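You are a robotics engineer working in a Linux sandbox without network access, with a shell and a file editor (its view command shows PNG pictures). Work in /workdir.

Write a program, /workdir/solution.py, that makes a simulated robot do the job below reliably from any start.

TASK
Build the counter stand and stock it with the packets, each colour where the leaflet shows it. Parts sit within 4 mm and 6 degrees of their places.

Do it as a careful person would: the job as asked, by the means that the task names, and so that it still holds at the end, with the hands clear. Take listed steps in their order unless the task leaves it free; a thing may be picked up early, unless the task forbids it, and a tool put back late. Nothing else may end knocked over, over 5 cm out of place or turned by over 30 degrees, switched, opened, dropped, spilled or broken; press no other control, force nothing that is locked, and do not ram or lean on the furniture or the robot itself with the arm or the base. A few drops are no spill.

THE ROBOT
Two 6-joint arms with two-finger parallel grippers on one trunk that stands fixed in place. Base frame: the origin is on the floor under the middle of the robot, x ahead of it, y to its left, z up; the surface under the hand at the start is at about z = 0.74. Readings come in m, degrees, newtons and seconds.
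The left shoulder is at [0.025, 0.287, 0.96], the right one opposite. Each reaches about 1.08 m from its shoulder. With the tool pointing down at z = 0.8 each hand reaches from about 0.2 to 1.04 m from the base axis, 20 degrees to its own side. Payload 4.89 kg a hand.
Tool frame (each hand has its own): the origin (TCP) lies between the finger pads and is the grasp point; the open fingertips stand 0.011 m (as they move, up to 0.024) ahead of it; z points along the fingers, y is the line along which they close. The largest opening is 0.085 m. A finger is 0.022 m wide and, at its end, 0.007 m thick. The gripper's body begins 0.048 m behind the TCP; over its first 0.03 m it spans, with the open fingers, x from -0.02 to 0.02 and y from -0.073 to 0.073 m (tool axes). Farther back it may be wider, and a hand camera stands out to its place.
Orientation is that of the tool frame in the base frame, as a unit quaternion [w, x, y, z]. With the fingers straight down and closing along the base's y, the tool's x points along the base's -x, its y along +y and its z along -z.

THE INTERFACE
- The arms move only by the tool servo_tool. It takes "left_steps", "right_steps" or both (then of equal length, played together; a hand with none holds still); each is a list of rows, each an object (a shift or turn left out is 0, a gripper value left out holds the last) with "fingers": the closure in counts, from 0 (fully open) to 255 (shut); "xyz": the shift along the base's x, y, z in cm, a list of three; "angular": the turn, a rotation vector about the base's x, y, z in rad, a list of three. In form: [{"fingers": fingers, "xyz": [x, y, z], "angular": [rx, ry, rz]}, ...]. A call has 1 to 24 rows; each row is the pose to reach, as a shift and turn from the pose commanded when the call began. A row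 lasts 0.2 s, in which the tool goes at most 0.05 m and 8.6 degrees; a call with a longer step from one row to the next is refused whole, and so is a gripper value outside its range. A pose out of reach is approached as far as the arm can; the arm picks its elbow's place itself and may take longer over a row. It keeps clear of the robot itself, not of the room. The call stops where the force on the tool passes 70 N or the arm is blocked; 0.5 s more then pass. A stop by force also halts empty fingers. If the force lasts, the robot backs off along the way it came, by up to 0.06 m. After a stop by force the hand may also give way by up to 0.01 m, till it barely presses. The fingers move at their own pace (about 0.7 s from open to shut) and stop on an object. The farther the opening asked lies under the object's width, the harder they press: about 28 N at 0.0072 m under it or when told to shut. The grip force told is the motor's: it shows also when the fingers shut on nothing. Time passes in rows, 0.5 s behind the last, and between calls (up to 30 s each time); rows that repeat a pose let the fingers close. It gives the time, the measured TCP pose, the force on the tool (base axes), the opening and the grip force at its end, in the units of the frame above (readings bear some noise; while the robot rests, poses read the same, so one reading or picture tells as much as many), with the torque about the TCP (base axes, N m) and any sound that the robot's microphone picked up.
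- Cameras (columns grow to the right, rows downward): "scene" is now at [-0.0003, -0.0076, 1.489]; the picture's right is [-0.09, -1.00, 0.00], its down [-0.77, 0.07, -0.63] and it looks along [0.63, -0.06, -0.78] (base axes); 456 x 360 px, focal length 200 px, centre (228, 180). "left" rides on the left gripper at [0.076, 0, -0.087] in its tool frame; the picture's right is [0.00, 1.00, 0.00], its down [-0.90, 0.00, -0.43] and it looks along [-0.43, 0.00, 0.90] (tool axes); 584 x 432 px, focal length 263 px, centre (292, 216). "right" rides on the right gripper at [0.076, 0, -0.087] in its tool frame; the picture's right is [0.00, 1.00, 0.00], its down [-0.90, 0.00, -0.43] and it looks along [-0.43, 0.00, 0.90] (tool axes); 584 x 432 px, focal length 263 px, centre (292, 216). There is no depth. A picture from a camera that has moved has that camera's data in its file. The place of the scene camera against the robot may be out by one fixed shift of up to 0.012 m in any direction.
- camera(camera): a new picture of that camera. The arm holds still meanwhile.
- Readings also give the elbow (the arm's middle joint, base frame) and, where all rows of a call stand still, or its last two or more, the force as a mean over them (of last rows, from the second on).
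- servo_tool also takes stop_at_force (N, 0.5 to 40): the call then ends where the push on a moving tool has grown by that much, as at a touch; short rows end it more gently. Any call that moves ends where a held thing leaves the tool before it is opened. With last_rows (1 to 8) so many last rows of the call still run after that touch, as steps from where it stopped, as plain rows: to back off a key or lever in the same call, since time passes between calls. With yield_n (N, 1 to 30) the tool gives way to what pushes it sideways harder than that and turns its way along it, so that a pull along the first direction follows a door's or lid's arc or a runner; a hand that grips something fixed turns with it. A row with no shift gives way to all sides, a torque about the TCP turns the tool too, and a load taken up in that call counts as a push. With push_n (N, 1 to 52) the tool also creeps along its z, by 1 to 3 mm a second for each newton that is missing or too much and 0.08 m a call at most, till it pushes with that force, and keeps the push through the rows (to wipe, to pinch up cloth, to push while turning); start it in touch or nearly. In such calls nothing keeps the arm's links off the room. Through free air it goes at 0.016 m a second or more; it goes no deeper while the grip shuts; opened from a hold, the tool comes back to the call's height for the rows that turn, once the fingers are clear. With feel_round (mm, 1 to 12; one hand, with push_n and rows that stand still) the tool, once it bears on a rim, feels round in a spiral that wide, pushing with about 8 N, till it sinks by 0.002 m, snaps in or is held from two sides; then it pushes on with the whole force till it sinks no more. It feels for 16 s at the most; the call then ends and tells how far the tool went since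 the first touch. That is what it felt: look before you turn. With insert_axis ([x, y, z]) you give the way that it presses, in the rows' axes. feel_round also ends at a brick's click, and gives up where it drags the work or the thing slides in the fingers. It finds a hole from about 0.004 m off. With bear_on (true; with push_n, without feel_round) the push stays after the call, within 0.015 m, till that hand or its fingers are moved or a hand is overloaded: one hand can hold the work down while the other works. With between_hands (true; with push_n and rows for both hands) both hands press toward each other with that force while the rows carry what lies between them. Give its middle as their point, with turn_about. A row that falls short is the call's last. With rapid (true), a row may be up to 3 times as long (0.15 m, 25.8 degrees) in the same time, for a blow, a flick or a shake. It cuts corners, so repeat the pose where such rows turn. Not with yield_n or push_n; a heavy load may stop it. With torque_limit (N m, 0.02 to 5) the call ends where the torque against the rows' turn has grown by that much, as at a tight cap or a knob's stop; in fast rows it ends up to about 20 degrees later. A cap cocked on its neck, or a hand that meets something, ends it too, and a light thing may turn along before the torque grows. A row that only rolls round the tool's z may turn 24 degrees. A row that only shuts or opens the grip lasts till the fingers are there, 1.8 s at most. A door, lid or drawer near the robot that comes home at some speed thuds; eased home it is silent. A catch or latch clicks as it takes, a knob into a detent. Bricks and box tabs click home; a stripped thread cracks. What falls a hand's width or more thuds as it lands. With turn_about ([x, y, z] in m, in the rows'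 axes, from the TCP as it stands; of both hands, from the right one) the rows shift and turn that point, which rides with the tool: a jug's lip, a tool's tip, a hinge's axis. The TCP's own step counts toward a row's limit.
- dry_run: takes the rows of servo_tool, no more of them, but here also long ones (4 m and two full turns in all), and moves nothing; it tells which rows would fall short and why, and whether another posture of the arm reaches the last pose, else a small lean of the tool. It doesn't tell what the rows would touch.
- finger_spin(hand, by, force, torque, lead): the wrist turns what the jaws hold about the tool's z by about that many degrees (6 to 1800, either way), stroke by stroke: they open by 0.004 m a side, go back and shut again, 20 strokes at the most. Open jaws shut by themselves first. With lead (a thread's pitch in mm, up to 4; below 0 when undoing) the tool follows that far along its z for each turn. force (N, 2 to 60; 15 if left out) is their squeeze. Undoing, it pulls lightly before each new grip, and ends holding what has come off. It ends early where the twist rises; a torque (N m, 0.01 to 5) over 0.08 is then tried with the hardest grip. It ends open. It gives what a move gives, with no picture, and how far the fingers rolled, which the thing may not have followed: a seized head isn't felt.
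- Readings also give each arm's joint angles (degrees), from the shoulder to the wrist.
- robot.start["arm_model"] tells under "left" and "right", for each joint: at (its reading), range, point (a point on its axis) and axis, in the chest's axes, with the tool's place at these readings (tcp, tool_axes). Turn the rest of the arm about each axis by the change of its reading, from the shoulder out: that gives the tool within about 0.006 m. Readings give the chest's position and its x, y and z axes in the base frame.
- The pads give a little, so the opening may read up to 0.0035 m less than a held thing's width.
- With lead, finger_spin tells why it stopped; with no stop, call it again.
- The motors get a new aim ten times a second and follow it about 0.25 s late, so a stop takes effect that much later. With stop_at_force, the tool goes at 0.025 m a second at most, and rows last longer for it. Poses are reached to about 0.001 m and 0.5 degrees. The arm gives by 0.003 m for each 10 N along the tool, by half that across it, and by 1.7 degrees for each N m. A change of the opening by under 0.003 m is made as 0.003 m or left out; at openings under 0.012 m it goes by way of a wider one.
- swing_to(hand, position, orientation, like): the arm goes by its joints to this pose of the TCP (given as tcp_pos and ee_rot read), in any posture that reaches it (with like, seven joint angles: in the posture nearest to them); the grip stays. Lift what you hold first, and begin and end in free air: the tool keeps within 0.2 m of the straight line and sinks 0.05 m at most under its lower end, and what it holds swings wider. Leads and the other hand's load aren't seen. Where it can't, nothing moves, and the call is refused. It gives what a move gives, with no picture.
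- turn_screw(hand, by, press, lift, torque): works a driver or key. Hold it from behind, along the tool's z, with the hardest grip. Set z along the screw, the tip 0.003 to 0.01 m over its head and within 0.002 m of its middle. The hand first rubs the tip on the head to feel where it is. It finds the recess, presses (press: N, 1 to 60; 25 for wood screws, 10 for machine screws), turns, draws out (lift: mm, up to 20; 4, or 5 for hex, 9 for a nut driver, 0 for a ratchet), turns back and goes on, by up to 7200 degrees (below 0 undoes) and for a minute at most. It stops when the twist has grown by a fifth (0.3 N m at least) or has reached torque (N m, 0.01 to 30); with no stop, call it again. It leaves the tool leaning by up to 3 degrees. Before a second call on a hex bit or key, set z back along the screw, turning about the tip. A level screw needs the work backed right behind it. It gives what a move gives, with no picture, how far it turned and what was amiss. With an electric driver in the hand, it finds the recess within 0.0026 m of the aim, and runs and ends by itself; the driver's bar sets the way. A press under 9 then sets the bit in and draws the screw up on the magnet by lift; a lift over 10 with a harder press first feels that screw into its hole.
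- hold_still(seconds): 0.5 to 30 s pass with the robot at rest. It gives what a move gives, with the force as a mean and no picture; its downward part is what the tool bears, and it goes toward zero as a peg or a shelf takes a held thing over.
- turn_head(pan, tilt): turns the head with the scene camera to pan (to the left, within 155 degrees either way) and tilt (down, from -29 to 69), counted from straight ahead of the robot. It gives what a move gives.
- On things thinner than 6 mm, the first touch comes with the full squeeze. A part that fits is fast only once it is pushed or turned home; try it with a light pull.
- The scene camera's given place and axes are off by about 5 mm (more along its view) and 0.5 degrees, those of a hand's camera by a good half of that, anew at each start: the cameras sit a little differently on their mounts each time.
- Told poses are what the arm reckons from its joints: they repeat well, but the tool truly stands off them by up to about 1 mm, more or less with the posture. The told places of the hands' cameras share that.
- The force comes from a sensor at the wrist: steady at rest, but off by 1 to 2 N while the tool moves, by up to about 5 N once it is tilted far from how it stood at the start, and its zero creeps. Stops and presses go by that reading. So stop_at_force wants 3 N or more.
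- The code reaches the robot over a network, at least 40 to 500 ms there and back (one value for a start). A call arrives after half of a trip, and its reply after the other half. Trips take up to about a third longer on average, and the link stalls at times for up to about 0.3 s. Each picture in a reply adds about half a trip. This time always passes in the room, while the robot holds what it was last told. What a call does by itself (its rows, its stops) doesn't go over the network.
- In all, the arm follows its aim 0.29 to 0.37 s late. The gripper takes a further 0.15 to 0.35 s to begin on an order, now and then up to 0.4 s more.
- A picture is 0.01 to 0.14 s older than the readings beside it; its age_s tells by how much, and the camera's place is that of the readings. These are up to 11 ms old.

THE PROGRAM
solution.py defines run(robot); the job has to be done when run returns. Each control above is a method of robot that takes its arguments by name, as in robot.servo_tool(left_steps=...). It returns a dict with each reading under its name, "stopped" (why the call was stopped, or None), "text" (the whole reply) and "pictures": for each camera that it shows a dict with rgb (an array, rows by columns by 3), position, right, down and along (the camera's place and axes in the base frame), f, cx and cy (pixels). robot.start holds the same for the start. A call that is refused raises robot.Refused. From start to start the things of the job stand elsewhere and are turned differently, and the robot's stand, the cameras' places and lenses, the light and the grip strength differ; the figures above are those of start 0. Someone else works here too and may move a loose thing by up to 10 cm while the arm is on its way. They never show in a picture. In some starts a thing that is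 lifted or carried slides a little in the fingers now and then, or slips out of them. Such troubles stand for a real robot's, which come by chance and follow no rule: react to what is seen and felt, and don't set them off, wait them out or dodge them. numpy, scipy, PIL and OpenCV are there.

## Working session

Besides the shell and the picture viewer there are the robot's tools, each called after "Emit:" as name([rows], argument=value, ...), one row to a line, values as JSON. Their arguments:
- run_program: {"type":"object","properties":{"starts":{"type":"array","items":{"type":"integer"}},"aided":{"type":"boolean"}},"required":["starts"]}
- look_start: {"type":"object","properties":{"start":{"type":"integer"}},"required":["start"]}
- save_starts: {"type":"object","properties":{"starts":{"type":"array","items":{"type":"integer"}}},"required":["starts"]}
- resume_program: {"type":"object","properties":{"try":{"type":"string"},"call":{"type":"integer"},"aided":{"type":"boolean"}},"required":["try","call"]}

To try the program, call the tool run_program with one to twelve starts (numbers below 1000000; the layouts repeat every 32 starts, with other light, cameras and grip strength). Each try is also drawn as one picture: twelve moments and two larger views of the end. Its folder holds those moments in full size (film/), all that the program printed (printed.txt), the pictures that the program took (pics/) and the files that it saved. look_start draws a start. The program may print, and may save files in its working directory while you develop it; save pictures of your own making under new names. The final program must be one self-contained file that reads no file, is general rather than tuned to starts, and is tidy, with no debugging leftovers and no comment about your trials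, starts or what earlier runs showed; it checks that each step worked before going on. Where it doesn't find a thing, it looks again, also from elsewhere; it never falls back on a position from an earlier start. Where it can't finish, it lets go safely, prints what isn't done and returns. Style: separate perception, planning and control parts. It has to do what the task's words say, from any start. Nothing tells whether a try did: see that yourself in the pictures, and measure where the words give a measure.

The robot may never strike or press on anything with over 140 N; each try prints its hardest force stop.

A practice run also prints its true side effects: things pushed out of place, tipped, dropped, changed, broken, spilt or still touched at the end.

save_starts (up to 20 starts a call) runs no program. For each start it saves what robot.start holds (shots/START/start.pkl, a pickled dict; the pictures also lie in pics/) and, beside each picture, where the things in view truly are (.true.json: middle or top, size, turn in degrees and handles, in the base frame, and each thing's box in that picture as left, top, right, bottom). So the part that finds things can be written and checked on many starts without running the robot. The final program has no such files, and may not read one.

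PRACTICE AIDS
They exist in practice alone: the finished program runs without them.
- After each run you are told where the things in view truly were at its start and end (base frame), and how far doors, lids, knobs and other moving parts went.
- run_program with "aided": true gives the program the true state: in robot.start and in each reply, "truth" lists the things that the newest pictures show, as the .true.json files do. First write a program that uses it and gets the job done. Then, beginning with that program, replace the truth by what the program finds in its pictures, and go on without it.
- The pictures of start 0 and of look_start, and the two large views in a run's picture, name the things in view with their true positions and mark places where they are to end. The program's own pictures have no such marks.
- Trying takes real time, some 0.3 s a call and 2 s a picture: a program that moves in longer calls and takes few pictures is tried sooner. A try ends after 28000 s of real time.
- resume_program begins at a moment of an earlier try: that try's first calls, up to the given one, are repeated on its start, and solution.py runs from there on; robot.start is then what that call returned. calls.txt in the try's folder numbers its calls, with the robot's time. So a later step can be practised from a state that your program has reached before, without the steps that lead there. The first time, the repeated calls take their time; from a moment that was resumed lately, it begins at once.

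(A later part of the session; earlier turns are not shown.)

```bash
cd /workdir/dev; cat p3_fit.py
```

```text
# =====================================================================================
# The gripper's outline, in the tool frame.
# =====================================================================================

def tip_of(opening):
    """How far the fingertips stand ahead of the TCP at this opening."""
    return float(np.interp(opening, [0, 0.02, 0.04, 0.06, 0.085], [0.024, 0.0235, 0.0215, 0.018, 0.011]))


def gripper_hulls(opening):
    """Corners of convex pieces that cover what a hand's camera sees of its own gripper."""
    half, tip = opening / 2, tip_of(opening)
    hulls = [list(product((-0.02, 0.02), (-0.024, 0.024), (-0.07, -0.048)))]
    for side in (-1, 1):
        def corners(depth, across, along):
            return list(product((-depth, depth), side * np.array(across), along))
        end = corners(0.011, (half, half + 0.007), [tip])
        back = corners(0.011, (half, half + 0.013), [tip - 0.007])
        root = corners(0.011, (half, half + 0.013), [tip - 0.036])
        joint = corners(0.014, (half + 0.002, half + 0.032), (tip - 0.046, tip - 0.052))
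        links = (corners(0.019, (half, half + 0.012), [tip - 0.052]) + corners(0.019, (0.006, 0.02), [-0.076])
                 + corners(0.016, [0.064 + 0.12 * opening], [-0.06 - 0.33 * opening]))
        hulls += [end + back + root, root + joint, joint + links]
    return [np.array(corners) for corners in hulls]


@cache
def gripper_spheres(opening):
    """Rows of x, y, z and radius that fill the gripper and its camera."""
    half, tip = opening / 2 / MM, tip_of(opening) / MM
    knuckle, crank = np.array([half + 22, tip - 53]), np.array([56 + 0.12 * half, -63 - 0.52 * half])
    finger = [(x, half + 3.5, tip - 3.5, 3.5) for x in (-7.8, 0, 7.8)]
    finger += [(x, half + 6.5, tip - back, 6.5) for x in (-5, 5) for back in (13, 23, 33)]
    finger += [(x, *spot) for x in (-5, 5) for spot in ((half + 9, tip - 46, 9), (*knuckle, 12))]
    finger += [(0, *(knuckle + share * (crank - knuckle)), 17) for share in (0.5, 1)]
    finger += [(x, half / 2 + 10, tip / 2 - 62, 10) for x in (-10, 10)] + [(0, 12, -68, 20), (0, 22, -90, 24)]
    body = [(0, 0, z, 41) for z in (-130, -170, -210)]
    body += [(85, 0, -98, 24), (55, 0, -114, 12), (-43, 0, -96, 22), (-43, 0, -110, 22)]
    return np.concatenate([finger, np.array(finger) * [1, -1, 1, 1], body]) * MM


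# =====================================================================================
# Perception, first part: pictures, and fitting the parts' edges to them.
# =====================================================================================

MOUNT = shift(0.0763, 0, -0.0866) @ turn("y", -25.49) @ turn("z", 90)


class Camera:
    """A camera, how it truly sits against the place that the robot tells, and its colour cast."""

    def __init__(self, name):
        self.name, self.error, self.gain = name, np.eye(4), None

    def balanced(self, image):
        """The image without the cast, which the first picture of the green table top tells."""
        if self.gain is None:
            both = np.stack(hues(image), -1)[image.max(-1) > 60]
            green = both[(both[:, 1] - both[:, 0] > 0.2) & (np.abs(both - TABLE_HUES).max(1) < 0.13)]
            if len(green) < 0.04 * image[..., 0].size:
                return image
            red, yellow = TABLE_HUES - np.median(green, axis=0)
            self.gain = np.exp([red, 0, -yellow]).astype(np.float32)
        return image * self.gain


class View:
    """One picture. From a hand, it comes with both tools' poses, its own opening and the other arm."""

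    def __init__(self, camera, picture, tools=None, opening=None, other_arm=()):
        self.camera, self.tools = camera, dict(tools or {})
        self.told = shift(*picture["position"])
        axes = np.array([picture["right"], picture["down"], picture["along"]]).T
        self.told[:3, :3] = Rotation.from_matrix(axes).as_matrix()
        self.focal, self.centre = picture["f"], np.array([picture["cx"], picture["cy"]]) - 0.5
        self.image = camera.balanced(cv2.GaussianBlur(picture["rgb"].astype(np.float32), (0, 0), 0.6))
        self.free = np.ones(self.image.shape[:2], np.uint8)
        self._tinted = {}
        if tools:
            tool = self.told @ inverse(MOUNT)
            tool[:3, 3] = tools[camera.name][:3, 3]
            self.tools[camera.name], self.told = tool, tool @ MOUNT
            self._mask_robot(tool, opening, other_arm)

    @property
    def pose(self):
        return self.told @ self.camera.error

    def pixels(self, local):
        return self.focal * local[..., :2] / np.maximum(local[..., 2:], 1e-3) + self.centre

    def project(self, points):
        return self.pixels(apply(inverse(self.pose), points))

    def sample(self, pixels):
        grid = np.asarray(pixels, np.float32)
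        return cv2.remap(self.image, grid[..., 0], grid[..., 1], cv2.INTER_LINEAR)

    def tinted(self, tint):
        if tint not in self._tinted:
            self._tinted[tint] = tint(self.image).astype(np.float32)
        return self._tinted[tint]

    def flattened(self, image, frame, cells, step, free=None):
        """The image laid on a grid in the frame's x-y plane (rows along x), and where it shows."""
        plane = (inverse(self.pose) @ frame)[:3][:, [1, 0, 3]] * [step, step, 1]
        lens = np.array([[self.focal, 0, self.centre[0]], [0, self.focal, self.centre[1]], [0, 0, 1]])
        flat, shown = (cv2.warpPerspective(picture, lens @ plane, (int(cells[1]), int(cells[0])),
                                           flags=cv2.INTER_LINEAR | cv2.WARP_INVERSE_MAP)
                       for picture in (image, self.free if free is None else free))
        depth = np.add.outer(plane[2, 1] * np.arange(cells[0]), plane[2, 0] * np.arange(cells[1]))
        return flat, (shown > 0) & (depth + plane[2, 2] > 0.03)

    def shows(self, pixels):
        columns, rows = np.round(np.clip(pixels, -9, 9999)).astype(int).T
        height, width = self.free.shape
        inside = (columns > 3) & (columns < width - 4) & (rows > 3) & (rows < height - 4)
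        return inside & (self.free[rows.clip(0, height - 1), columns.clip(0, width - 1)] > 0)

    def free_of(self, bodies):
        """The pixels that show neither the robot nor these bodies."""
        free = self.free.copy()
        for body in bodies:
            for corners in body.shape.blocks:
                self._blank(free, apply(body.pose_with(self.tools), lattice(*corners, 0.07)))
        return free

    def _blank(self, mask, points):
        local = apply(inverse(self.pose), points)
        pixels = self.pixels(local[local[:, 2] > 0])
        if len(pixels) > 2:
            cv2.fillConvexPoly(mask, cv2.convexHull(np.round(pixels.clip(-3e4, 3e4)).astype(np.int32)), 0)

    def _mask_robot(self, tool, opening, other_arm):
        for corners in gripper_hulls(opening):
            self._blank(self.free, apply(tool, corners))
        for *centre, radius in other_arm:
            local = apply(inverse(self.pose), centre)
            if local[2] > 0.4 * np.linalg.norm(local):
                size = self.focal * radius * np.linalg.norm(local) / local[2] ** 2
                cv2.circle(self.free, self.pixels(local).round().astype(int).tolist(), round(size), 0, -1)
        self.free = cv2.erode(self.free, np.ones((7, 7), np.uint8))


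@dataclass(eq=False)
class Body:
    """A thing and its pose: in the robot's frame, on another body, or in the named hand's tool frame.

    Of a lost one, the pose is the last one known.
    """
    shape: Shape
    pose: np.ndarray
    parent: "Body" = None
    holder: str = None
    lost: bool = False
    seen: int = 0
    matched: float = 0.0

    def pose_with(self, tools):
        if self.holder is not None:
            return tools[self.holder] @ self.pose
        return self.pose if self.parent is None else self.parent.pose @ self.pose

    @property
    def merit(self):
        """How much the last fit spoke for the pose."""
        return self.seen * (self.matched - 0.4)

    @property
    def lying(self):
        """The pose in the robot's frame, of a body that isn't held."""
        return self.pose_with({})

    @property
    def centre(self):
        return apply(self.lying, self.shape.middle)

    def free(self, tools=None):
        """Takes the body off its parent or out of its hand, where it is."""
        self.pose, self.parent, self.holder = self.pose_with(tools), None, None


def hidden(points, eye, bodies, tools):
    """Which points the bodies hide from the eye."""
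    result = np.zeros(len(points), bool)
    for body in bodies if len(points) else ():
        to_body = inverse(body.pose_with(tools))
        start = apply(to_body, points)
        way = apply(to_body, eye) - start
        way = np.where(np.abs(way) < 1e-9, 1e-9, way)[:, None, :]
        low = (body.shape.opaque[:, 0] + 1e-4 - start[:, None, :]) / way
        high = (body.shape.opaque[:, 1] - 1e-4 - start[:, None, :]) / way
        enter, leave = np.minimum(low, high).max(2), np.maximum(low, high).min(2)
        result |= ((leave > enter) & (leave > 0.002) & (enter < 1)).any(1)
    return result


@dataclass
class EdgeMatch:
    points: np.ndarray
    normals: np.ndarray
    targets: np.ndarray
    weights: np.ndarray


def visible_edges(body, view, others):
    """The body's edge samples in view: points, their pixels and the outward image normals.

    An outline doesn't show against a body of the same colour behind it.
    """
    pose = body.pose_with(view.tools)
    to_camera = inverse(view.pose) @ pose
    points, tangents, outward = body.shape.edges(inverse(to_camera)[:3, 3], pose[2, :3])
    local = apply(to_camera, points)
    pixels = view.pixels(local)
    along = view.pixels(apply(to_camera, points + MM * tangents)) - pixels
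    away = view.pixels(apply(to_camera, points + MM * outward)) - pixels
    normals = unit(along[:, ::-1] * [1, -1])
    normals *= np.sign((normals * away).sum(1))[:, None]
    keep = (local[:, 2] > 0.03) & view.shows(pixels)
    keep &= np.linalg.norm(along, axis=1) > 0.25 * MM * view.focal / np.maximum(local[:, 2], 0.03)
    bodies = [body] + [other for other in others if other is not body]
    keep[keep] = ~hidden(apply(pose, points[keep]), view.pose[:3, 3], bodies, view.tools)
    if body.shape.tint is CRIMSON:
        alike, spots = [other for other in bodies[1:] if other.shape.tint is CRIMSON], apply(pose, points[keep])
        keep[keep] = ~hidden(spots, 2 * spots - view.pose[:3, 3], alike, view.tools)
    return points[keep], pixels[keep], normals[keep]


def match_edges(body, view, others, reach):
    """Looks across each edge sample, up to reach pixels, for the edge in the picture."""
    points, pixels, normals = visible_edges(body, view, others)
    if not len(points):
        return None
    offsets = np.arange(-reach - 1.5, reach + 1.51, 0.5)
    colours = view.sample(pixels[:, None, :] + offsets[None, :, None] * normals[:, None, :])
    fall = body.shape.edge_strength(points, colours)
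    before, here, after = fall[:, :-2], fall[:, 1:-1], fall[:, 2:]
    places = offsets[2:-2]
    merit = np.where((here >= before) & (here > after), here, 0) / (1 + (places / reach) ** 2)
    best = merit.argmax(1)
    rows = np.arange(len(points))
    a, b, c = before[rows, best], here[rows, best], after[rows, best]
    place = places[best] + 0.25 * (c - a) / np.maximum(2 * b - a - c, 1e-3)
    strength = np.where(merit[rows, best] > 0, b, 0)
    weights = np.clip((strength - 2.5) / 8.0, 0, 1)
    return EdgeMatch(points, normals, pixels + np.clip(place, -reach, reach)[:, None] * normals, weights)


def edge_errors(match, body, view):
    """Pixel errors across the edges, and how twists of the body, its parent and the camera change them."""
    to_camera = inverse(view.pose) @ body.pose_with(view.tools)
    local = apply(to_camera, match.points)
    errors = ((view.pixels(local) - match.targets) * match.normals).sum(1)
    depth = np.maximum(local[:, 2:], 0.01)
    slope = view.focal / depth * np.c_[match.normals, -(match.normals * local[:, :2]).sum(1) / depth[:, 0]]
    own = slope @ to_camera[:3, :3]
    above = own @ body.pose[:3, :3].T
    return errors, {body: np.c_[own, np.cross(match.points, own)],
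                    body.parent: np.c_[above, np.cross(apply(body.pose, match.points), above)],
                    view.camera: -np.c_[slope, np.cross(local, slope)]}


def sigmas(x=0.0, y=0.0, z=0.0, roll=0.0, pitch=0.0, yaw=0.0):
    """How far (mm, degrees) a pose may be from its guess, along and about its own axes."""
    return np.r_[np.array([x, y, z]) * MM, np.radians([roll, pitch, yaw])]


ROUGH = sigmas(2.5, 2.5, 2.5, 0.4, 0.4, 0.4)
STEADY = sigmas(0.4, 0.4, 0.4, 0.08, 0.08, 0.08)


def fit(freedoms, views, others=(), reaches=(7, 5, 3, 2, 2), cameras=(), sway=STEADY, anchor=None):
    """Fits the poses of bodies, and the errors of cameras, to the edges in the views.

    freedoms maps each body to its sigmas; sway is how far the told pose of each view but the
    anchor may be out. Each body is left with the count of its samples in view and the share
    of them that met an edge.
    """
    bodies = list(freedoms)
    everything = bodies + [other for other in others if other not in freedoms]
    column = {thing: slice(6 * i, 6 * i + 6) for i, thing in enumerate(bodies + list(cameras) + list(views))}
    prior = np.concatenate([freedoms[body] for body in bodies] + [sigmas(3, 3, 3, 0.5, 0.5, 0.5)] * len(cameras)
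                           + [sway * (view is not anchor) for view in views])
    stiffness = 1 / np.maximum(prior, 1e-8) ** 2
    start = {body: body.pose for body in bodies} | {camera: camera.error for camera in cameras}
    told = {view: view.told for view in views}
    state = np.zeros(len(prior))
    for reach in reaches:
        matches = [(body, view, match_edges(body, view, everything, reach)) for view in views for body in bodies]
        for _ in range(3):
            normal, slope = np.diag(stiffness), stiffness * state
            tally = {body: np.zeros(2) for body in bodies}
            for body, view, match in (entry for entry in matches if entry[2] is not None):
                errors, changes = edge_errors(match, body, view)
                changes[view] = changes[view.camera]
                things = [thing for thing in changes if thing in column]
                places = np.r_[tuple(column[thing] for thing in things)]
                rows = np.hstack([changes[thing] for thing in things])
                weights = match.weights / (1 + (errors / (0.25 * reach)) ** 2)
                normal[np.ix_(places, places)] += rows.T @ (rows * weights[:, None])
                slope[places] += rows.T @ (errors * weights)
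                tally[body] += len(errors), ((np.abs(errors) < 1.2) & (match.weights > 0.15)).sum()
            state = state - np.linalg.solve(normal, slope)
            for body in bodies:
                body.pose = start[body] @ twist(state[column[body]])
            for camera in cameras:
                camera.error = start[camera] @ twist(state[column[camera]])
            for view in views:
                view.told = told[view] @ twist(state[column[view]])
    for view in views:
        view.told = told[view]
    for body in bodies:
        body.seen, body.matched = int(tally[body][0]), tally[body][1] / max(tally[body][0], 1)


def fit_widely(body, play, views, others, **options):
    """Fits one body; if much of it meets no edge, again from scattered guesses, and keeps the best."""
    def outcome(pose):
        body.pose = pose
        fit({body: play}, views, others, **options)
        return body.merit, body.pose, body.seen, body.matched

    start, draw = body.pose, np.random.default_rng(0)
    best = outcome(start)
    if body.seen > 20 and body.matched < 0.7:
        rival = max((outcome(start @ twist(2 * play * draw.normal(size=6))) for _ in range(30)), key=lambda m: m[0])
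        if rival[0] > best[0] + 0.12 * best[2]:
            best = rival
    _, body.pose, body.seen, body.matched = best


def play_in_grip(body):
    """The sigmas of a held body: it may slide along the pads and turn about the closing axis."""
    closing = np.abs(body.pose[1, :3]) > 0.7
    slide = np.where(closing, 0.6, (5, 5, 1) if body.shape in (POST, *PACKETS) else 5)
    return sigmas(*slide, *np.where(closing, 5, 0.6) * (body.shape not in PACKETS))


def play_at_rest(body):
    """The sigmas of a body that has been measured where it lies: it may be a little off sideways."""
    vertical = np.abs(body.pose[2, :3]) > 0.7
    return sigmas(*np.where(vertical, 0.1, 2), *np.where(vertical, 1, 0.2) * (body.shape not in PACKETS))


def play_in_seat(body):
    """The sigmas of a body that has just been let go in its place."""
    if body.shape in PACKETS:
        return sigmas(3, 3, 3)
    return sigmas(1, 1, 1.5, 1, 1, 1 if body.shape.period else 0)
```

```bash
cd /workdir/dev; cat p4_find.py p4_packets.py dbg.py e_drop.py devlib.py
```

```text
# =====================================================================================
# Perception, second part: finding the table and the parts.
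# =====================================================================================

TABLE_SIZE = np.array([0.8, 1.2])
CELL = 0.002
LAYER = 0.006


def find_table(view):
    """The near right corner of the table top, or None."""
    corner, step = np.array([0.1, -1.1]), 0.005
    share, shown = view.flattened(view.tinted(TABLE_GREEN), shift(*corner, TABLE), (260, 420), step)
    mask = cv2.morphologyEx(((share > 0.4) & shown).astype(np.uint8), cv2.MORPH_OPEN, np.ones((3, 3)))
    _, labels, stats, _ = cv2.connectedComponentsWithStats(mask)
    areas = stats[:, cv2.CC_STAT_AREA] * (np.arange(len(stats)) > 0)
    if areas.max() * step ** 2 < 0.1:
        return None
    return corner + step * np.percentile(np.argwhere(areas[labels] > 0.12 * areas.max()), 0.3, axis=0)


def around(point, radius):
    """A square area, as its lowest and highest x and y."""
    return np.array([point[:2] - radius, point[:2] + radius])


def occupancy(views, masks, tint, corner, cells):
    """For a level grid, how much the views agree that each point has the tint."""
    flats = [view.flattened(view.tinted(tint), shift(*corner), cells, CELL, mask) for view, mask in zip(views, masks)]
    share, shown = (np.array(column) for column in zip(*flats))
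    count = shown.sum(0)
    mean = (share * shown).sum(0) / np.maximum(count, 1)
    least = np.where(shown, share, 1).min(0)
    sure = np.minimum(0.4 + 0.3 * count, 1) if len(views) > 1 else 1
    return np.where(count > 0, sure * (mean + least) / 2, 0.3).astype(np.float32)


def template(shape, rest):
    """Points well inside the resting shape, and points just beside it."""
    core = np.concatenate([lattice(*(np.array([low, high]) + np.minimum((high - low) / 2, 0.005) * [[1], [-1]]), 0.01)
                           for low, high in shape.blocks])
    halo = lattice(shape.bounds[0] - 0.01, shape.bounds[1] + 0.01, 0.007)
    halo = apply(rest, halo[~within(halo, shape.blocks, 0.007) & within(halo, shape.blocks, 0.013)])
    core = apply(rest, core)
    low, high = core[:, 2].min(), core[:, 2].max()
    halo = halo[(halo[:, 2] > low - 0.005) & (halo[:, 2] < high + (0.015 if high - low > 0.02 else 0.005))]
    draw = np.random.default_rng(0)
    far = np.linalg.norm(halo[:, :2] - core[:, :2].mean(0), axis=1) ** 4
    return core[draw.permutation(len(core))[:90]], halo[draw.choice(len(halo), 90, p=far / far.sum())]


def upright_guesses(shape, views, floor, area, count):
    """The scores and poses, upright on the floor within the area, that the colours suit best."""
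    pad = int(np.linalg.norm(np.abs(shape.bounds).max(0) + 0.02) / CELL)
    spots = np.ceil((area[1] - area[0]) / CELL).astype(int)
    stride = 1 if shape is POST else 2
    layers = {}

    def layer(index):
        if index not in layers:
            layers[index] = occupancy(views, [view.free for view in views], shape.tint,
                                      (*(area[0] - pad * CELL), TABLE + index * LAYER), spots + 2 * pad)
        return layers[index]

    def mean_at(points):
        cells = np.round((points - TABLE * UP) / [CELL, CELL, LAYER]).astype(int) + [pad, pad, 0]
        return sum(layer(k)[i:i + spots[0]:stride, j:j + spots[1]:stride] for i, j, k in cells) / len(cells)

    core, halo = template(shape, shift(z=floor))
    yaws = np.arange(0, max(shape.period, 1), 4)
    scores = np.array([mean_at(apply(turn("z", yaw), core)) - 0.8 * mean_at(apply(turn("z", yaw), halo))
                       for yaw in yaws])
    peaks = (scores == maximum_filter(scores, (7, 9, 9), mode=("wrap", "nearest", "nearest"))) & (scores > 0.15)
    found = [(scores[k, i, j], upright(*(area[0] + CELL * stride * np.array([i, j])), floor, yaws[k]))
             for k, i, j in np.argwhere(peaks)]
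    return sorted(found, key=lambda guess: -guess[0])[:count]


def tumbled_guesses(shape, views, area, covers, count):
    """The same for any height and any way of lying, by a random search; the covers are blanked out."""
    draw = np.random.default_rng(0)
    flat = min(RESTS[shape], key=lambda rest: apply(rest, shape.middle)[2])
    flat = moved(flat, *-apply(flat, shape.middle))
    core, halo = template(shape, flat)
    points = np.concatenate([core, halo])
    corner, steps = np.r_[area[0], TABLE], np.array([CELL, CELL, LAYER / 2])
    masks, cells = [view.free_of(covers) for view in views], np.ceil((area[1] - area[0]) / CELL).astype(int)
    volume = np.stack([occupancy(views, masks, shape.tint, corner + height * UP, cells)
                       for height in np.arange(0, 0.2, steps[2])], -1)

    def score(poses):
        spots = (poses[:, :3, :3] @ points.T + poses[:, :3, 3:] - corner[:, None]) / steps[:, None]
        values = map_coordinates(volume, spots.swapaxes(0, 1), order=1)
        sunk = np.clip(-spots[:, 2, :len(core)].min(1), 0, None)
        return values[:, :len(core)].mean(1) - 0.8 * values[:, len(core):].mean(1) - 0.05 * sunk

    size = 24000
    poses = np.tile(np.eye(4), (size, 1, 1))
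    tilts = draw.normal(size=(size, 2)) * draw.choice([3, 15, 90], (size, 1)) + 180 * draw.integers(2, size=(size, 2))
    poses[:, :3, :3] = Rotation.from_euler("xyz", np.c_[tilts, draw.uniform(0, 360, size)], degrees=True).as_matrix()
    weights = np.maximum(volume - 0.3, 1e-3).ravel().astype(float) ** 3
    voxels = np.array(np.unravel_index(draw.choice(volume.size, size, p=weights / weights.sum()), volume.shape)).T
    poses[:, :3, 3] = corner + steps * voxels - dot(poses[:, :3, :3], draw.choice(core, size)[:, None, :])
    poses = poses[np.argsort(-score(poses))[:400]]
    scores = score(poses)
    for scale in np.geomspace(1, 0.08, 160):
        rivals = poses @ twist(scale * sigmas(10, 10, 6, 10, 10, 12) * draw.normal(size=(len(poses), 6)))
        rival_scores = score(rivals)
        better = rival_scores > scores
        poses[better], scores[better] = rivals[better], rival_scores[better]
    found = []
    for index in np.argsort(-scores):
        pose = poses[index] @ flat
        skin = apply(pose, shape.skin)
        if len(found) < count and all(cdist(skin, apply(other, shape.skin)).min(1).max() > 0.02 for _, other in found):
            found.append((scores[index], pose))
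    return found


def overlap(a, b):
    """The share of one body that lies in or right at the other."""
    return within(apply(inverse(b.lying) @ a.lying, a.shape.skin), b.shape.blocks, 0.002).mean()


def print_height(body, views):
    """How much paler the upper half of the header's faces is than the lower, where there is no print."""
    total = 0.0
    for view in views:
        face = 0.007 * np.sign(apply(inverse(body.lying), view.pose[:3, 3])[0])
        upper = lattice(np.array([face, -0.1, 0.036]), np.array([face, 0.1, 0.048]), 0.004)
        pixels = np.array([view.project(apply(body.lying, spots)) for spots in (upper, upper - 0.024 * UP)])
        redness = hues(view.sample(pixels))[0]
        total += (redness[1] - redness[0])[view.shows(pixels[0]) & view.shows(pixels[1])].sum()
    return total


def right_way_round(body, play, views, others):
    """The body, or one of its look-alikes if that suits the views better."""
    rivals = [Body(body.shape, body.pose @ turned) for turned in look_alikes(body.shape)]
    for rival in rivals:
        fit({rival: play}, views, others, sway=ROUGH)
    return max([body, *rivals], key=lambda one: print_height(one, views) if one.shape is HEADER else one.merit)


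def find_parts(shape, guesses, play, views, count, known=(), fixtures=()):
    """Up to count bodies of the shape, other than the known ones, whose edges the views bear out."""
    tried, found, others = [], [], [*known, *fixtures]
    for score, pose in guesses:
        body = Body(shape, pose)
        if all(overlap(body, other) < 0.5 for other in known):
            fit({body: play}, views, others, sway=ROUGH)
            if body.seen > 40:
                tried.append((body.matched + score, body))
    for merit, body in sorted(tried, key=lambda entry: -entry[0]):
        apart = all(overlap(body, other) < 0.4 for other in [*found, *known])
        if len(found) < count and apart and merit > (1.3 if shape is POST else 0.95):
            found.append(right_way_round(body, play, views, others))
    return [body for body in found if body.matched > 0.35]


# =====================================================================================
# Perception, third part: the packets and the leaflet.
# =====================================================================================

STICKER_HEIGHT, FILM_HEIGHT = 0.017, 0.0085


def band_mean(image, inner, outer, quarter=None):
    """At each cell, the mean over a ring around it, or over a quarter of that; radii are in cells."""
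    span = np.arange(-int(outer), int(outer) + 1)
    places = span[:, None] + 1j * span[None, :]
    kernel = (np.abs(places) >= inner) & (np.abs(places) <= outer)
    if quarter is not None:
        kernel &= np.abs(np.angle(places * 1j ** quarter)) <= np.pi / 4
    return cv2.filter2D(image.astype(np.float32), -1, (kernel / kernel.sum()).astype(np.float32))


def sticker_likeness(shape, views, masks, frame, cells):
    """For a level grid, how much the views show the shape's sticker there, from 0 to 1."""
    total, count = 0, 0
    for view, mask in zip(views, masks):
        flat, shown = view.flattened(view.image, frame, cells, CELL, mask)
        mix = flat @ shape.mix
        beside = np.sort([band_mean(mix, 7.5, 11, quarter) for quarter in range(4)], axis=0)[2:].mean(0)
        contrast = np.maximum(band_mean(mix, 0, 5.5) - beside, 0)
        contrast = contrast / np.hypot(contrast, 25)
        whole = band_mean(shown, 0, 8) > 0.97
        total = total + whole * contrast * band_mean(shape.tint(flat), 0, 5.5) ** 2
        count = count + whole
    return total / np.maximum(count, 1)


def find_packets(shape, views, floors, area, known=(), covers=()):
    """The likely packets of the shape, other than the known ones, at one of these heights; the best first."""
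    masks = [view.free_of(covers) for view in views]
    corner = area[0] - 0.025
    cells = np.ceil((area[1] + 0.025 - corner) / CELL).astype(int)
    likeness = np.array([sticker_likeness(shape, views, masks, shift(*corner, floor + STICKER_HEIGHT), cells)
                         for floor in floors])
    peaks = np.argwhere((likeness == maximum_filter(likeness, 25)) & (likeness > 0.25))
    found = []
    for peak in sorted(peaks, key=lambda cell: -likeness[tuple(cell)]):
        body = Body(shape, shift(*(corner + CELL * peak[1:]), floors[peak[0]]))
        if all(np.linalg.norm(body.centre - other.centre) > 0.028 for other in (*known, *found)):
            found.append(body)
    return found


def blurred(image, sigma):
    return cv2.GaussianBlur(image, (0, 0), sigma)


def on_straight_edges(image):
    """Where the image changes much more one way than the other."""
    down, across = np.gradient(blurred(image, 0.5))
    a, b, c = (blurred(square, 6) for square in (down * down, down * across, across * across))
    return np.hypot(a - c, 2 * b) > 0.66 * (a + c)


def film_yaw(body, views):
    """The turn of the packet's clear film, within a quarter turn.

    Creases and glints roughen the picture inside the film's square; outside, it is smooth but for rims.
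    """
    step, half = 0.0005, 110
    frame = shift(*apply(body.lying, FILM_HEIGHT * UP)) @ shift(-half * step, -half * step)
    span = (np.arange(2 * half + 1) - half) * step
    places = span[:, None] + 1j * span[None, :]
    yaws = np.arange(-45, 45)
    scores = np.zeros(len(yaws))
    for view in views:
        grey, shown = view.flattened(np.log(view.image.mean(2) + 20), frame, places.shape, step)
        detail = blurred(grey, 1.2) - blurred(grey, 2.4)
        shown &= (np.abs(places) > 0.024) & ~on_straight_edges(detail)
        if shown.mean() < 0.1:
            continue
        rough = np.abs(detail[shown])
        rough = np.minimum(rough / max(np.median(rough), 1e-6), 4)
        for index, yaw in enumerate(yaws):
            turned = places[shown] * np.exp(-1j * np.radians(yaw))
            out = np.maximum(np.abs(turned.real), np.abs(turned.imag)) - 0.030
            weights = np.tanh(-out / MM) * np.exp(-(out / 0.006) ** 2)
            scores[index] += weights @ (rough - 1.5) / np.abs(weights).sum()
    return float(yaws[scores.argmax()])


LEAFLET_FACE = turn("y", -90) @ turn("z", -90)
PANEL_PITCH = np.array([0.0232, 0.0266])


def read_panel(view, leaflet):
    """The packet shapes that the leaflet's view from above shows, in rows from the front, or None.

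    That view is the one place where a lattice of three by three spots holds three of each colour.
    """
    step = 0.001
    flat, shown = view.flattened(view.image, leaflet.pose @ LEAFLET_FACE @ shift(0, -0.02), (270, 200), step)
    redness = hues(flat)[0]
    spots = (band_mean(redness, 0, 3) - 0.5 * band_mean(redness, 7, 9)) * (band_mean(shown, 0, 9) > 0.97)
    best, rows = 0.15, None
    for scale in np.arange(0.88, 1.13, 0.03):
        offsets = np.round(np.array(list(product((-1, 0, 1), repeat=2)))[:, ::-1] * PANEL_PITCH * scale / step)
        nine = np.stack([np.roll(spots, -offset.astype(int), (0, 1))[32:-32, 32:-32] for offset in offsets], -1)
        ranked = np.sort(nine, axis=-1)
        margins = np.minimum(ranked[..., 3] - ranked[..., 2], ranked[..., 6] - ranked[..., 5])
        if margins.max() > best:
            best, values = margins.max(), nine.reshape(-1, 9)[margins.argmax()]
            rows = [[PACKETS[rank // 3] for rank in row] for row in values.argsort().argsort().reshape(3, 3)]
    return rows


# ---- development hooks
import pickle as _pk, time as _time, traceback as _tb
np.set_printoptions(precision=2,suppress=True,linewidth=200)
_n=[0]; _calls=[0]; _logf=open('log.txt','w'); _rd={}
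def log(*a): print('%6.1f #%d'%(_rd.get('t',0),_calls[0]),*a,file=_logf,flush=True)
def mmdeg(T):
    v=untwist(T); return np.r_[v[:3]*1000,np.degrees(v[3:])]
def xyzy(T): return '(%.1f %.1f %.1f yaw %.1f lean %.1f)'%(*(T[:3,3]*1000),yaw_of(T if T[2,2]>-0.01 else T@DOWN),lean_of(T if T[2,2]>-0.01 else T@DOWN))
class _Robot:
    def __init__(s,r):
        s.r=r; s.start=dict(r.start); s.last=None; s.Refused=r.Refused
        if 'arm_model' not in s.start: s.start['arm_model']=_AM
    def __getattr__(s,k):
        f=getattr(s.r,k)
        def g(**kw):
            _calls[0]+=1; s.last=f(**kw)
            if 't' in s.last: _rd['t']=s.last['t']
            return s.last
        return g
_ci=Crew.__init__
def _ci2(self,robot,scene): _ci(self,_Robot(robot),scene)
Crew.__init__=_ci2
def _bodies(scene):
    L=scene.bodies()
    names={id(b):k.name for k,b in scene.mounted.items()}
    return [dict(shape=[k for k,v in globals().items() if v is b.shape and k.isupper()] or [b.shape.blocks],pose=b.pose,parent=b.parent is not None,holder=b.holder,place=names.get(id(b)),colour=b.shape.name) for b in L]
_look=Crew.look
def _look2(self,hand):
    v=_look(self,hand); r=self.robot.last; o=self.other(hand)
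    p=dict(r['pictures'][hand.name])
    _pk.dump(dict(p=p,name=hand.name,tools=self.tools,opening=hand.opening,other=o.arm.spheres(o.pose,o.opening),error=hand.camera.error,truth=r.get('truth'),t=_rd.get('t'),bodies=_bodies(self.scene),corner=self.scene.corner),open('v%03d_%s.pkl'%(_n[0],hand.name),'wb'))
    v.number=_n[0]; v.truth=r.get('truth'); log('   view',_n[0],hand.name); _n[0]+=1
    return v
Crew.look=_look2
_play=Hand.play
def _play2(h,poses,fingers=None,**o):
    try: return _play(h,poses,fingers,**o)
    finally:
        extra=[l for l in h.readings['text'].split('\n') if not l.startswith(('t:','left_','right_','chest','head','left joints','right joints','truth'))]
        d=(h.pose[:3,3]-poses[-1][:3,3])*1000
        log(' ',h.name[0].upper(),len(poses),'f',fingers,o or '',xyzy(h.pose),'d',d,'F',np.array(h.readings[h.name+'_force']),*(['M',h.readings[h.name+'_ft_torque']] if o else []),'w %.1f'%(h.opening*1000),'g',h.readings[h.name+'_finger_force'],*extra)
Hand.play=_play2
_fit=fit; _quiet=[0]
def fit(fr,views,*a,**k):
    before={b:b.pose for b in fr}; t=_time.process_time(); _fit(fr,views,*a,**k)
    if _quiet[0]: return
    log('   fit',[getattr(v,'number','?') for v in views],'%.1fs'%(_time.process_time()-t),*[(c.name,mmdeg(c.error)) for c in k.get('cameras',())])
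    for b in [b for b in fr if len(fr)<4 or b.holder or b.parent is None or b.matched<.6 and b.seen>20 or max(abs(mmdeg(inverse(before[b])@b.pose)))>.7 or b is list(fr)[-1]]: log('      ',b.shape.name,b.holder or '',xyzy(b.pose),'by',mmdeg(inverse(before[b])@b.pose),'seen',b.seen,'m %.2f'%b.matched)
_fp=find_parts
def find_parts(shape,G,play,views,*a,**k):
    _quiet[0]+=1; t=_time.process_time()
    try: F=_fp(shape,G,play,views,*a,**k)
    finally: _quiet[0]-=1
    log('   find',shape.name,[getattr(v,'number','?') for v in views],'%.1fs'%(_time.process_time()-t),[(xyzy(b.pose),round(b.matched,2)) for b in F],'guesses',[round(float(g[0]),2) for g in G]); return F
_fw=fit_widely
def fit_widely(b,play,views,*a,**k):
    _quiet[0]+=1; t=_time.process_time(); p=b.pose
    try: _fw(b,play,views,*a,**k)
    finally: _quiet[0]-=1
    log('   wide',[getattr(v,'number','?') for v in views],'%.1fs'%(_time.process_time()-t),b.shape.name,b.holder or '',xyzy(b.pose),'by',mmdeg(inverse(p)@b.pose),'seen',b.seen,'m %.2f'%b.matched)
def _trace(cls,*names):
    for n in names:
        def w(f,n):
            def g(*a,**k):
                log(n.upper(),*[getattr(x,'name',None) or getattr(getattr(x,'shape',None),'name','') for x in a[1:]])
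                try: return f(*a,**k)
                except Exception as e: log('  !!',n,repr(e)); raise
            return g
        setattr(cls,n,w(getattr(cls,n),n))
for _c in ('Survey','Builder','Stocker'):
    if _c in globals(): _trace(globals()[_c],*[n for n,f in vars(globals()[_c]).items() if callable(f) and not isinstance(f,staticmethod) and n[0]!='_' and n not in ('seats','ways','tool_for','watch','next_place','way_home','slides','stopover','adopt','unload','approach','furnish','look_out','plan','squeeze','measure','lower','let_go','confirm','choose')])
_trace(Crew,'park','withdraw')
_print=print; _said=Counter()
def print(*a,**k):
    if 'file' in k: return _print(*a,**k)
    _said[str(a)[:70]]+=1
    if _said[str(a)[:70]]<3 and len(_said)<12 or str(a[0]).startswith(('Not done','The stand','Stopped')): _print('%.0f'%_rd.get('t',0),*a,**k)
    _print('%6.1f #%d PRINT'%(_rd.get('t',0),_calls[0]),*a,file=_logf,flush=True)
_fpk=find_packets
def find_packets(shape,views,*a,**k):
    F=_fpk(shape,views,*a,**k); log('   find',shape.name,[getattr(v,'number','?') for v in views],[xyzy(b.pose) for b in F[:5]]); return F
_fy=film_yaw
def film_yaw(b,vs):
    y=_fy(b,vs); log('   film yaw',y); return y
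_AM={'left': {'at': [14.87, 7.41, 0.0, 99.16, 106.62, 89.96, 14.88], 'range': [[-170.0, 170.0], [-95.0, 112.0], [0.0, 0.0], [2.0, 164.0], [-66.0, 273.0], [-170.0, 170.0], [-175.0, 175.0]], 'point': [[0.06, 0.42, 0.0], [0.0246, 0.2866, 0.0], [0.0246, 0.2866, 0.0], [0.1112, 0.3992, 0.4215], [0.4743, 0.3027, 0.3097], [0.4417, 0.18, 0.3097], [0.5385, 0.1542, 0.2098]], 'axis': [[0.0, 0.0, -1.0], [0.2566, 0.9665, 0.0], [0.0, 0.0, 0.0], [0.2566, 0.9665, 0.0], [-0.2566, -0.9665, 0.0], [0.9665, -0.2566, 0.001], [-0.0008, 0.0009, 1.0]], 'slides': [False, False, False, False, False, False, False], 'tcp': [0.5386, 0.1541, 0.0677], 'tool_axes': [[-1.0, -0.0001, -0.0008], [-0.0001, 1.0, -0.0009], [0.0008, -0.0009, -1.0]]}, 'right': {'at': [-13.54, 0.81, 0.0, 98.01, 98.82, 89.99, -13.55], 'range': [[-170.0, 170.0], [-95.0, 112.0], [0.0, 0.0], [2.0, 164.0], [-66.0, 273.0], [-170.0, 170.0], [-175.0, 175.0]], 'point': [[0.06, -0.42, 0.0], [0.0923, -0.2858, 0.0], [0.0923, -0.2858, 0.0], [0.0675, -0.4146, 0.425], [0.4441, -0.5053, 0.3648], [0.4738, -0.3818, 0.3648], [0.571, -0.4052, 0.2648]], 'axis': [[0.0, 0.0, 1.0], [0.2341, 0.9722, 0.0], [0.0, 0.0, 0.0], [0.2341, 0.9722, 0.0], [-0.2341, -0.9722, 0.0], [-0.9722, 0.2341, 0.0], [0.0, 0.0002, -1.0]], 'slides': [False, False, False, False, False, False, False], 'tcp': [0.571, -0.4051, 0.1228], 'tool_axes': [[-1.0, -0.0002, 0.0], [-0.0002, 1.0, 0.0002], [0.0, 0.0002, -1.0]]}}
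_cs=Survey.check_stand
def _cs2(self):
    _cs(self); log('   STAND',*['%s %d/%.2f %s;'%(p.name,b.seen,b.matched,mmdeg(inverse(p.seat_like(b.pose))@b.pose).round(1).tolist()) for p,b in self.scene.mounted.items()])
Survey.check_stand=_cs2

import random as _random
_D=dict(armed=False,rng=None,todo=None)
_PARTS,_PACKS=2,2
_lu=Builder.line_up
def _lu2(self,target,depth):
    if _D['rng'] is None:
        r=_D['rng']=_random.Random(str(self.crew.robot.start['left_tcp_pos'])+str(self.crew.robot.start['pictures']['scene']['rgb'].sum()))
        _D['todo']=set(r.sample(range(7),_PARTS))|set(r.sample(range(7,16),_PACKS))
    k=len(self.scene.mounted)
    if k in _D['todo']: _D['todo'].discard(k); _D['armed']=self.hand
    try: return _lu(self,target,depth)
    finally: _D['armed']=False
Builder.line_up=_lu2
def _servo(s,**kw):
    h=_D['armed']; key=h and h.name+'_steps'
    _calls[0]+=1
    if h and key in kw and len(kw[key])>7:
        _D['armed']=False; rows=kw[key]; k=_D['rng'].randrange(0,len(rows)-2)
        rows=[dict(r,**({'fingers':counts_for(h.opening+.02)} if i>=k else {})) for i,r in enumerate(rows[:k+4])]
        s.r.servo_tool(**{key:rows}); _calls[0]+=1
        s.last=s.r.servo_tool(**{key:[{'fingers':255 if h.load.shape not in PACKETS else 99}]}); s.last['stopped']='dropped on purpose'
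        log('DROP',h.load.shape.name)
    else: s.last=s.r.servo_tool(**kw)
    _rd['t']=s.last['t']
    return s.last
_Robot.servo_tool=_servo
import pickle,glob,sys,os,json,time
_src=''.join(open(f).read() for f in sorted(glob.glob('/workdir/dev/p[0-9]_*.py')))
open('/tmp/allsrc.py','w').write(_src)
exec(compile(_src,'/tmp/allsrc.py','exec'))
np.set_printoptions(precision=2,suppress=True,linewidth=170)
M0=shift(0.0763,0,-0.0866); M0[:3,:3]=Rotation.from_matrix([[0,-0.90264,-0.4304],[1,0,0],[0,-0.4304,0.90264]]).as_matrix()
def mmdeg(T):
    v=untwist(T); return np.r_[v[:3]*1000,np.degrees(v[3:])]
def oldview(f,cam):
    d=pickle.load(open(f,'rb')); v=View(cam,d); return View(cam,d,v.told@inverse(MOUNT),0.0852)
def draw(view,bodies,sc=2.0,rot=True,crop=None,mask=True):
    im=np.clip(view.image,0,255).astype(np.uint8)[:,:,::-1].copy()
    if mask:
        c,_=cv2.findContours(view.free,cv2.RETR_LIST,cv2.CHAIN_APPROX_NONE); cv2.drawContours(im,c,-1,(255,120,0),1)
    im=cv2.resize(im,None,fx=sc,fy=sc,interpolation=cv2.INTER_CUBIC)
    for b in bodies:
        if b.shape.tint is None: continue
        m=match_edges(b,view,bodies,2)
        if m is None: continue
        e,_=edge_errors(m,b,view); px=view.project(apply(b.pose_with(view.tools),m.points))
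        for p,ee,w in zip(px,e,m.weights):
            cv2.circle(im,tuple(np.round(((p+0.5)*sc-0.5)*16).astype(int)),12,(0,255,0) if abs(ee)<1.2 and w>.15 else (255,0,255),-1,cv2.LINE_AA,4)
    if crop is not None:
        c=((view.project(np.array(crop[0]))+.5)*sc).astype(int); h=int(crop[1]*sc)
        im=cv2.copyMakeBorder(im,h,h,h,h,0)[max(c[1],0):max(c[1],0)+2*h,max(c[0],0):max(c[0],0)+2*h]
    return np.ascontiguousarray(im[::-1,::-1]) if rot else im
def sheet(ims,out='/workdir/dev/a.png',c=None):
    n=len(ims); c=c or (1 if n==1 else (2 if n<=4 else 3 if n<=9 else 4))
    h=max(i.shape[0] for i in ims); w=max(i.shape[1] for i in ims)
    M=np.zeros((h*((n+c-1)//c),w*c,3),np.uint8)
    for i,im in enumerate(ims): M[i//c*h:i//c*h+im.shape[0],i%c*w:i%c*w+im.shape[1]]=im
    cv2.imwrite(out,M)
def ortho(view,T,x0,x1,y0,y1,sc=4,grid=10):
    """picture rectified on the plane z=0 of T, mm; right=+x, up=+y"""
    xs=np.arange(x0,x1,1/sc); ys=np.arange(y1,y0,-1/sc); X,Y=np.meshgrid(xs,ys)
    P=np.stack([X,Y,0*X],-1)*MM
    im=np.clip(view.sample(view.project(apply(T,P))),0,255).astype(np.uint8)[:,:,::-1].copy()
    for x in range(int(np.ceil(x0/grid))*grid,int(x1),grid):
        u=int((x-x0)*sc); cv2.line(im,(u,0),(u,8),(0,255,255),1)
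        if x%(2*grid)==0: cv2.putText(im,str(x),(u-10,20),0,0.35,(0,255,255))
        for y in range(int(np.ceil(y0/grid))*grid,int(y1),grid): cv2.circle(im,(u,int((y1-y)*sc)),1,(255,255,0),-1)
    for y in range(int(np.ceil(y0/grid))*grid,int(y1),grid):
        if y%(2*grid)==0: cv2.putText(im,str(y),(2,int((y1-y)*sc)+4),0,0.35,(0,255,255))
    return im
def edge_report(body,views,others=(),sways=None,reach=3,minn=8):
    """3D offset of each straight model edge"""
    acc={}
    for v in views:
        m=match_edges(body,v,list(others)+[body],reach)
        if m is None: continue
        e,J=edge_errors(m,body,v); jb=J[body]
        cr=body.shape.creases
        for p,ee,j,w in zip(m.points,e,jb,m.weights):
            if w<.3: continue
            d=np.abs(cr[:,0]-p).sum(1) if len(cr) else np.array([1]); k=d.argmin()
            if d[k]>1e-7: continue
            t=cr[k,1]; ax=np.abs(t).argmax()
            if np.abs(t[ax])<0.99999: continue
            o=[i for i in range(3) if i!=ax]
            acc.setdefault(('xyz'[o[0]],round(p[o[0]]*1000,1),'xyz'[o[1]],round(p[o[1]]*1000,1)),[]).append((j[o[0]]*MM,j[o[1]]*MM,-ee))
    for k in sorted(acc):
        A=np.array(acc[k])
        if len(A)<minn: continue
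        w=np.ones(len(A))
        for it in range(6):
            N=A[:,:2].T@(A[:,:2]*w[:,None])+np.eye(2)*0.3; s=np.linalg.solve(N,A[:,:2].T@(A[:,2]*w)); w=1/(1+((A[:,:2]@s-A[:,2])/.5)**2)
        sd=np.sqrt(np.diag(np.linalg.inv(N)))*.5
        print('%s=%6.1f -> %7.2f (%.2f)  %s=%6.1f -> %7.2f (%.2f) n=%d'%(k[0],k[1],k[1]+s[0],sd[0],k[2],k[3],k[3]+s[1],sd[1],len(A)))
def loadviews(run,idx=None,cams=None):
    d=glob.glob('/workdir/runs/%03d_*'%run)[0] if isinstance(run,int) else (run if '/' in run else '/workdir/runs/%s_start%s'%tuple(run.split(':')))
    cams=cams or {'left':Camera('left'),'right':Camera('right')}; out={}
    for f in sorted(glob.glob(d+'/v[0-9][0-9][0-9]_*.pkl')):
        i=int(os.path.basename(f)[1:4])
        if idx is not None and i not in idx: continue
        q=pickle.load(open(f,'rb')); v=View(cams[q['name']],q['p'],q.get('tools') or {q['name']:q['tool']},q['opening'],q.get('other',())); v.truth=q['truth']; v.number=i; v.raw=q['p']['rgb']; v.error=q['error']; v.q=q; out[i]=v
        cams[q['name']].error=q['error']
    return out,cams
def bodies_at(v):
    out=[]
    for d in v.q['bodies']:
        sh=d['shape'][0]; sh=globals()[sh] if isinstance(sh,str) else {p.name:p for p in PACKETS}.get(d.get('colour')) or Shape('x',solids=sh)
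        b=Body(sh,d['pose'],out[0] if d['parent'] else None,d['holder']); b.place=d['place']; b.colour=d.get('colour'); out.append(b)
    return out
def raw(v,sc=1.0,rot=True):
    im=cv2.resize(v.raw[:,:,::-1].copy(),None,fx=sc,fy=sc,interpolation=cv2.INTER_CUBIC if sc>1 else cv2.INTER_AREA)
    im=np.ascontiguousarray(im[::-1,::-1]) if rot else im
    cv2.putText(im,str(v.number),(3,14),0,.5,(0,255,255)); return im
def truth_bodies(things):
    out={k:[] for k in ('base','side','shelf','post','header','packet')}
    for t in {(t['name'],tuple(t['centre'])):t for t in things}.values():
        n=t['name']; c=t['centre']; z=t.get('foot_top_z',[0.744])[0]
        if n=='stand base': out.setdefault('base',[]).append(Body(BASE,upright(c[0],c[1],0.74,t['yaw']+90)))
        if n=='stepped side': out.setdefault('side',[]).append(Body(SIDE,upright(c[0],c[1],z,t['yaw']+90)))
        if n=='pocket shelf': out.setdefault('shelf',[]).append(Body(SHELF,upright(c[0],c[1],z,t['yaw']+90)))
        if n=='sign post': out.setdefault('post',[]).append(Body(POST,upright(c[0],c[1],z,0)))
        if n=='header sign': out.setdefault('header',[]).append(Body(HEADER,upright(c[0],c[1],z,t['yaw']+90)))
        if n=='shop packet': out.setdefault('packet',[]).append(t)
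    return out
def start_truth(s):
    return [t for c in ('scene','left','right') for t in json.load(open(f'/workdir/shots/{s%32}/pics/000_{c}.true.json'))['things']]
class FakeRobot:
    def __init__(s,n): s.start=pickle.load(open(f'/workdir/shots/{n%32}/start.pkl','rb'))
def world_at(run,i):
    """scene and crew as they were at view i"""
    V,cams=loadviews(run,[i]); v=V[i]; B=bodies_at(v)
    scene=Scene(); crew=Crew(FakeRobot(int(run.split(':')[1])),scene); scene.corner=v.q['corner']; scene.base=B[0]
    byname={p.name:p for p in ASSEMBLY}
    for b in B[1:]:
        if b.shape.tint is None:
            scene.fixtures.append(b)
            if b.shape is LEAFLET: scene.leaflet=b
            if b.shape is PACKET_TRAY: scene.packet_tray=b
        elif b.place:
            pl=byname.get(b.place) or next(p for p in pockets([[b.shape]*3]*3) if p.name==b.place)
            scene.mounted[pl]=b
        else: scene.loose.append(b)
    for h in crew.hands:
        T=v.q['tools'][h.name]; x,y,z,w=Rotation.from_matrix(T[:3,:3]).as_quat()
        h.readings[h.name+'_tcp_pos']=T[:3,3].tolist(); h.readings[h.name+'_ee_rot']=[w,x,y,z]; h.aim=T
        h.load=next((b for b in scene.loose if b.holder==h.name),None)
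    return scene,crew,v
def desc(m):
    t=m.grasp.tool; return '%s h%.0f t%.0f c%.0f'%('L' if m.arm.shoulder[1]>0 else 'R',yaw_of(t@DOWN),lean_of(t@DOWN),m.grasp.cost)
def xyzy(T): return '(%.1f %.1f %.1f yaw %.1f lean %.1f)'%(*(T[:3,3]*1000),yaw_of(T if T[2,2]>-0.01 else T@DOWN),lean_of(T if T[2,2]>-0.01 else T@DOWN))
def why(space_bodies,spheres):
    r=sorted((round(Space([b],{}).clearance(spheres)*1000,1),b.shape.name) for b in space_bodies); return r[:3]
def show(*specs,sc=1.0,c=None,dr=True):
    ims=[]
    for run,idx in specs:
        V,_=loadviews(run,idx)
        for i in idx:
            im=draw(V[i],bodies_at(V[i]),sc,mask=False) if dr else raw(V[i],sc)
            cv2.putText(im,'%s %d'%(run,i),(3,14),0,.5,(0,255,255)); ims.append(im)
    sheet(ims,c=c)
```

```bash
cd /workdir/dev; cat grips.py; ls ../runs; grep -h -B2 "slipped out" ../runs/01[2-9]*/log.txt ../runs/020*/log.txt | grep -v "!!" | cut -c1-230 | head -80
```

```text
import sys,glob,re
for d in sorted(sum((glob.glob('/workdir/runs/%s_*'%r) for r in sys.argv[1:]),[])):
    try: L=open(d+'/log.txt').read().split('\n')
    except: continue
    o=[]; name=''
    for l in L:
        m=re.search(r'#\d+ EXAMINE (\w+)',l)
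        if m: name=m[1]
        m=re.search(r' ([LR]) 1 f (255|99) .*lean ([\d.]+)\).* w ([\d.]+) g ([\d.]+)',l)
        if m: o.append('%s%s/%.0f/%.0fN/%.0f'%(m[1],name[:2],float(m[4]),float(m[5]),float(m[3])) if m[2]=='255' else 'p')
        if 'PRINT' in l and 'slipped' in l: o.append('SLIP')
    print(d[-11:],' '.join(o))
002_start1
004_start0
005_start0
006_start0
007_start14
008_start14
009_start14
010_start14
011_start14
012_start35
012_start40
012_start41
012_start49
012_start54
012_start60
013_start14
013_start33
014_start64
014_start65
014_start66
014_start67
014_start68
014_start69
014_start70
014_start71
014_start72
014_start73
015_start72
016_start72
017_start72
018_start74
018_start75
018_start76
018_start77
018_start78
018_start79
018_start80
018_start81
019_start80
020_start72
020_start75
020_start82
020_start85
020_start89
020_start92
021_start100
021_start75
021_start82
021_start85
021_start96
021_start97
021_start98
021_start99
 111.8 #52        side left (28.9 0.0 83.7 yaw -0.5 lean 7.3) by [-13.89   0.02 -16.9   -0.15  -7.29   0.46] seen 72 m 0.43
 114.6 #53   L 11 f None  (786.0 233.7 852.8 yaw -1.0 lean 4.4) d [-31.92 132.69  -1.2 ] F [ 0.   0.8 -0.3] w 0.0 g 18.1 stopped in row 6 (left hand): the held thing left the tool; the commanded pose is now the measured one
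 114.6 #53 PRINT left side: the side slipped out of the left hand
--
  72.3 #32   R 18 f None  (439.6 -444.8 1040.2 yaw 0.2 lean 0.1) d [-0.4  0.2  0.2] F [ 0.2  0.2 -0.4] w 85.1 g 0.2
  76.5 #33   L 18 f None  (693.0 -182.0 841.2 yaw -0.2 lean 11.5) d [ 0.05 -0.3   0.21] F [-0.5 -0.2  0.8] w 0.0 g 16.9 stopped in row 18 (left hand): the held thing left the tool; the commanded pose is now the measured one
  76.5 #33 PRINT right side: the side slipped out of the left hand
--
 356.9 #170   L 12 f None  (439.5 559.4 1039.5 yaw -0.1 lean 0.4) d [-0.5 -0.6 -0.5] F [ 0.  -0.4  0.2] w 32.0 g 0.1
 359.1 #171   R 15 f None  (901.7 -457.4 955.7 yaw -91.0 lean 0.5) d [  13.83 -233.92    2.27] F [ 0.   0.  -0.4] w 0.0 g 26.8 heard: thud stopped in row 7 (right hand): the held thing left the tool; the commanded pose is now the 
 359.1 #171 PRINT header: the header slipped out of the right hand
--
 912.2 #506   R 1 f 99  (705.3 -412.0 771.1 yaw 64.3 lean 0.7) d [-0.47 -0.44  2.04] F [-0.5 -0.3  5. ] w 54.8 g 5.8
 913.5 #507   R 6 f None  (705.0 -412.1 793.9 yaw 64.3 lean 0.5) d [ -0.77  -0.54 -15.16] F [-0.2  0.4  0.5] w 52.4 g 0.1 stopped in row 4 (right hand): the held thing left the tool; the commanded pose is now the measured one
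 913.5 #507 PRINT white packet at the middle left: the white packet slipped out of the right hand
--
 360.6 #182        post  (119.4 -84.8 13.6 yaw 0.0 lean 0.2) by [0. 0. 0. 0. 0. 0.] seen 0 m 0.00
 363.0 #183   L 11 f None  (771.7 -26.4 903.8 yaw -29.7 lean 15.4) d [ -1.55 101.75  -8.81] F [0.8 0.2 0.6] w 0.0 g 31.3 stopped in row 7 (left hand): the held thing left the tool; the commanded pose is now the measured one
 363.0 #183 PRINT left post: the post slipped out of the left hand
--
 182.2 #96        side  (23.2 117.3 2.0 yaw 0.1 lean 0.4) by [0. 0. 0. 0. 0. 0.] seen 0 m 0.00
 183.9 #97   L 19 f None  (702.1 46.2 887.6 yaw -82.3 lean 0.5) d [ 65.12 176.07  27.48] F [0.5 0.  0. ] w 0.0 g 24.2 stopped in row 5 (left hand): the held thing left the tool; the commanded pose is now the measured one
 183.9 #97 PRINT lower shelf: the shelf slipped out of the left hand
--
 296.8 #158   R 1 f 255  (657.8 160.1 772.7 yaw 91.9 lean 0.6) d [-0.35  0.28  0.35] F [-0.1 -1.   0.9] w 4.0 g 28.5
 298.3 #159   R 6 f None  (658.1 160.0 811.9 yaw 91.9 lean 0.6) d [-0.05  0.18 -0.45] F [-0.3 -0.7 -0.1] w 0.0 g 25.0 stopped in row 6 (right hand): the held thing left the tool; the commanded pose is now the measured one
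 298.3 #159 PRINT upper shelf: the shelf slipped out of the right hand
--
 369.7 #192   R 1 f 255  (657.7 159.7 772.9 yaw 91.9 lean 0.4) d [ 0.18 -0.28  0.48] F [ 0.7 -0.9  2.1] w 4.0 g 27.9
 371.2 #193   R 6 f None  (657.5 159.7 812.7 yaw 91.9 lean 0.4) d [-0.02 -0.28  0.28] F [ 0.1 -1.3 -0.3] w 0.0 g 25.6 stopped in row 6 (right hand): the held thing left the tool; the commanded pose is now the measured one
 371.2 #193 PRINT upper shelf: the shelf slipped out of the right hand
--
 206.4 #93   R 1 f 255  (673.4 115.5 774.6 yaw 85.9 lean 0.2) d [-0.21 -0.1   0.05] F [0.1 0.4 0.6] w 4.1 g 26.6
 208.1 #94   R 6 f None  (673.4 115.6 814.8 yaw 85.9 lean 0.1) d [-0.21 -0.    0.25] F [0.1 0.1 0. ] w 0.0 g 24.1 stopped in row 6 (right hand): the held thing left the tool; the commanded pose is now the measured one
 208.1 #94 PRINT lower shelf: the shelf slipped out of the right hand
```

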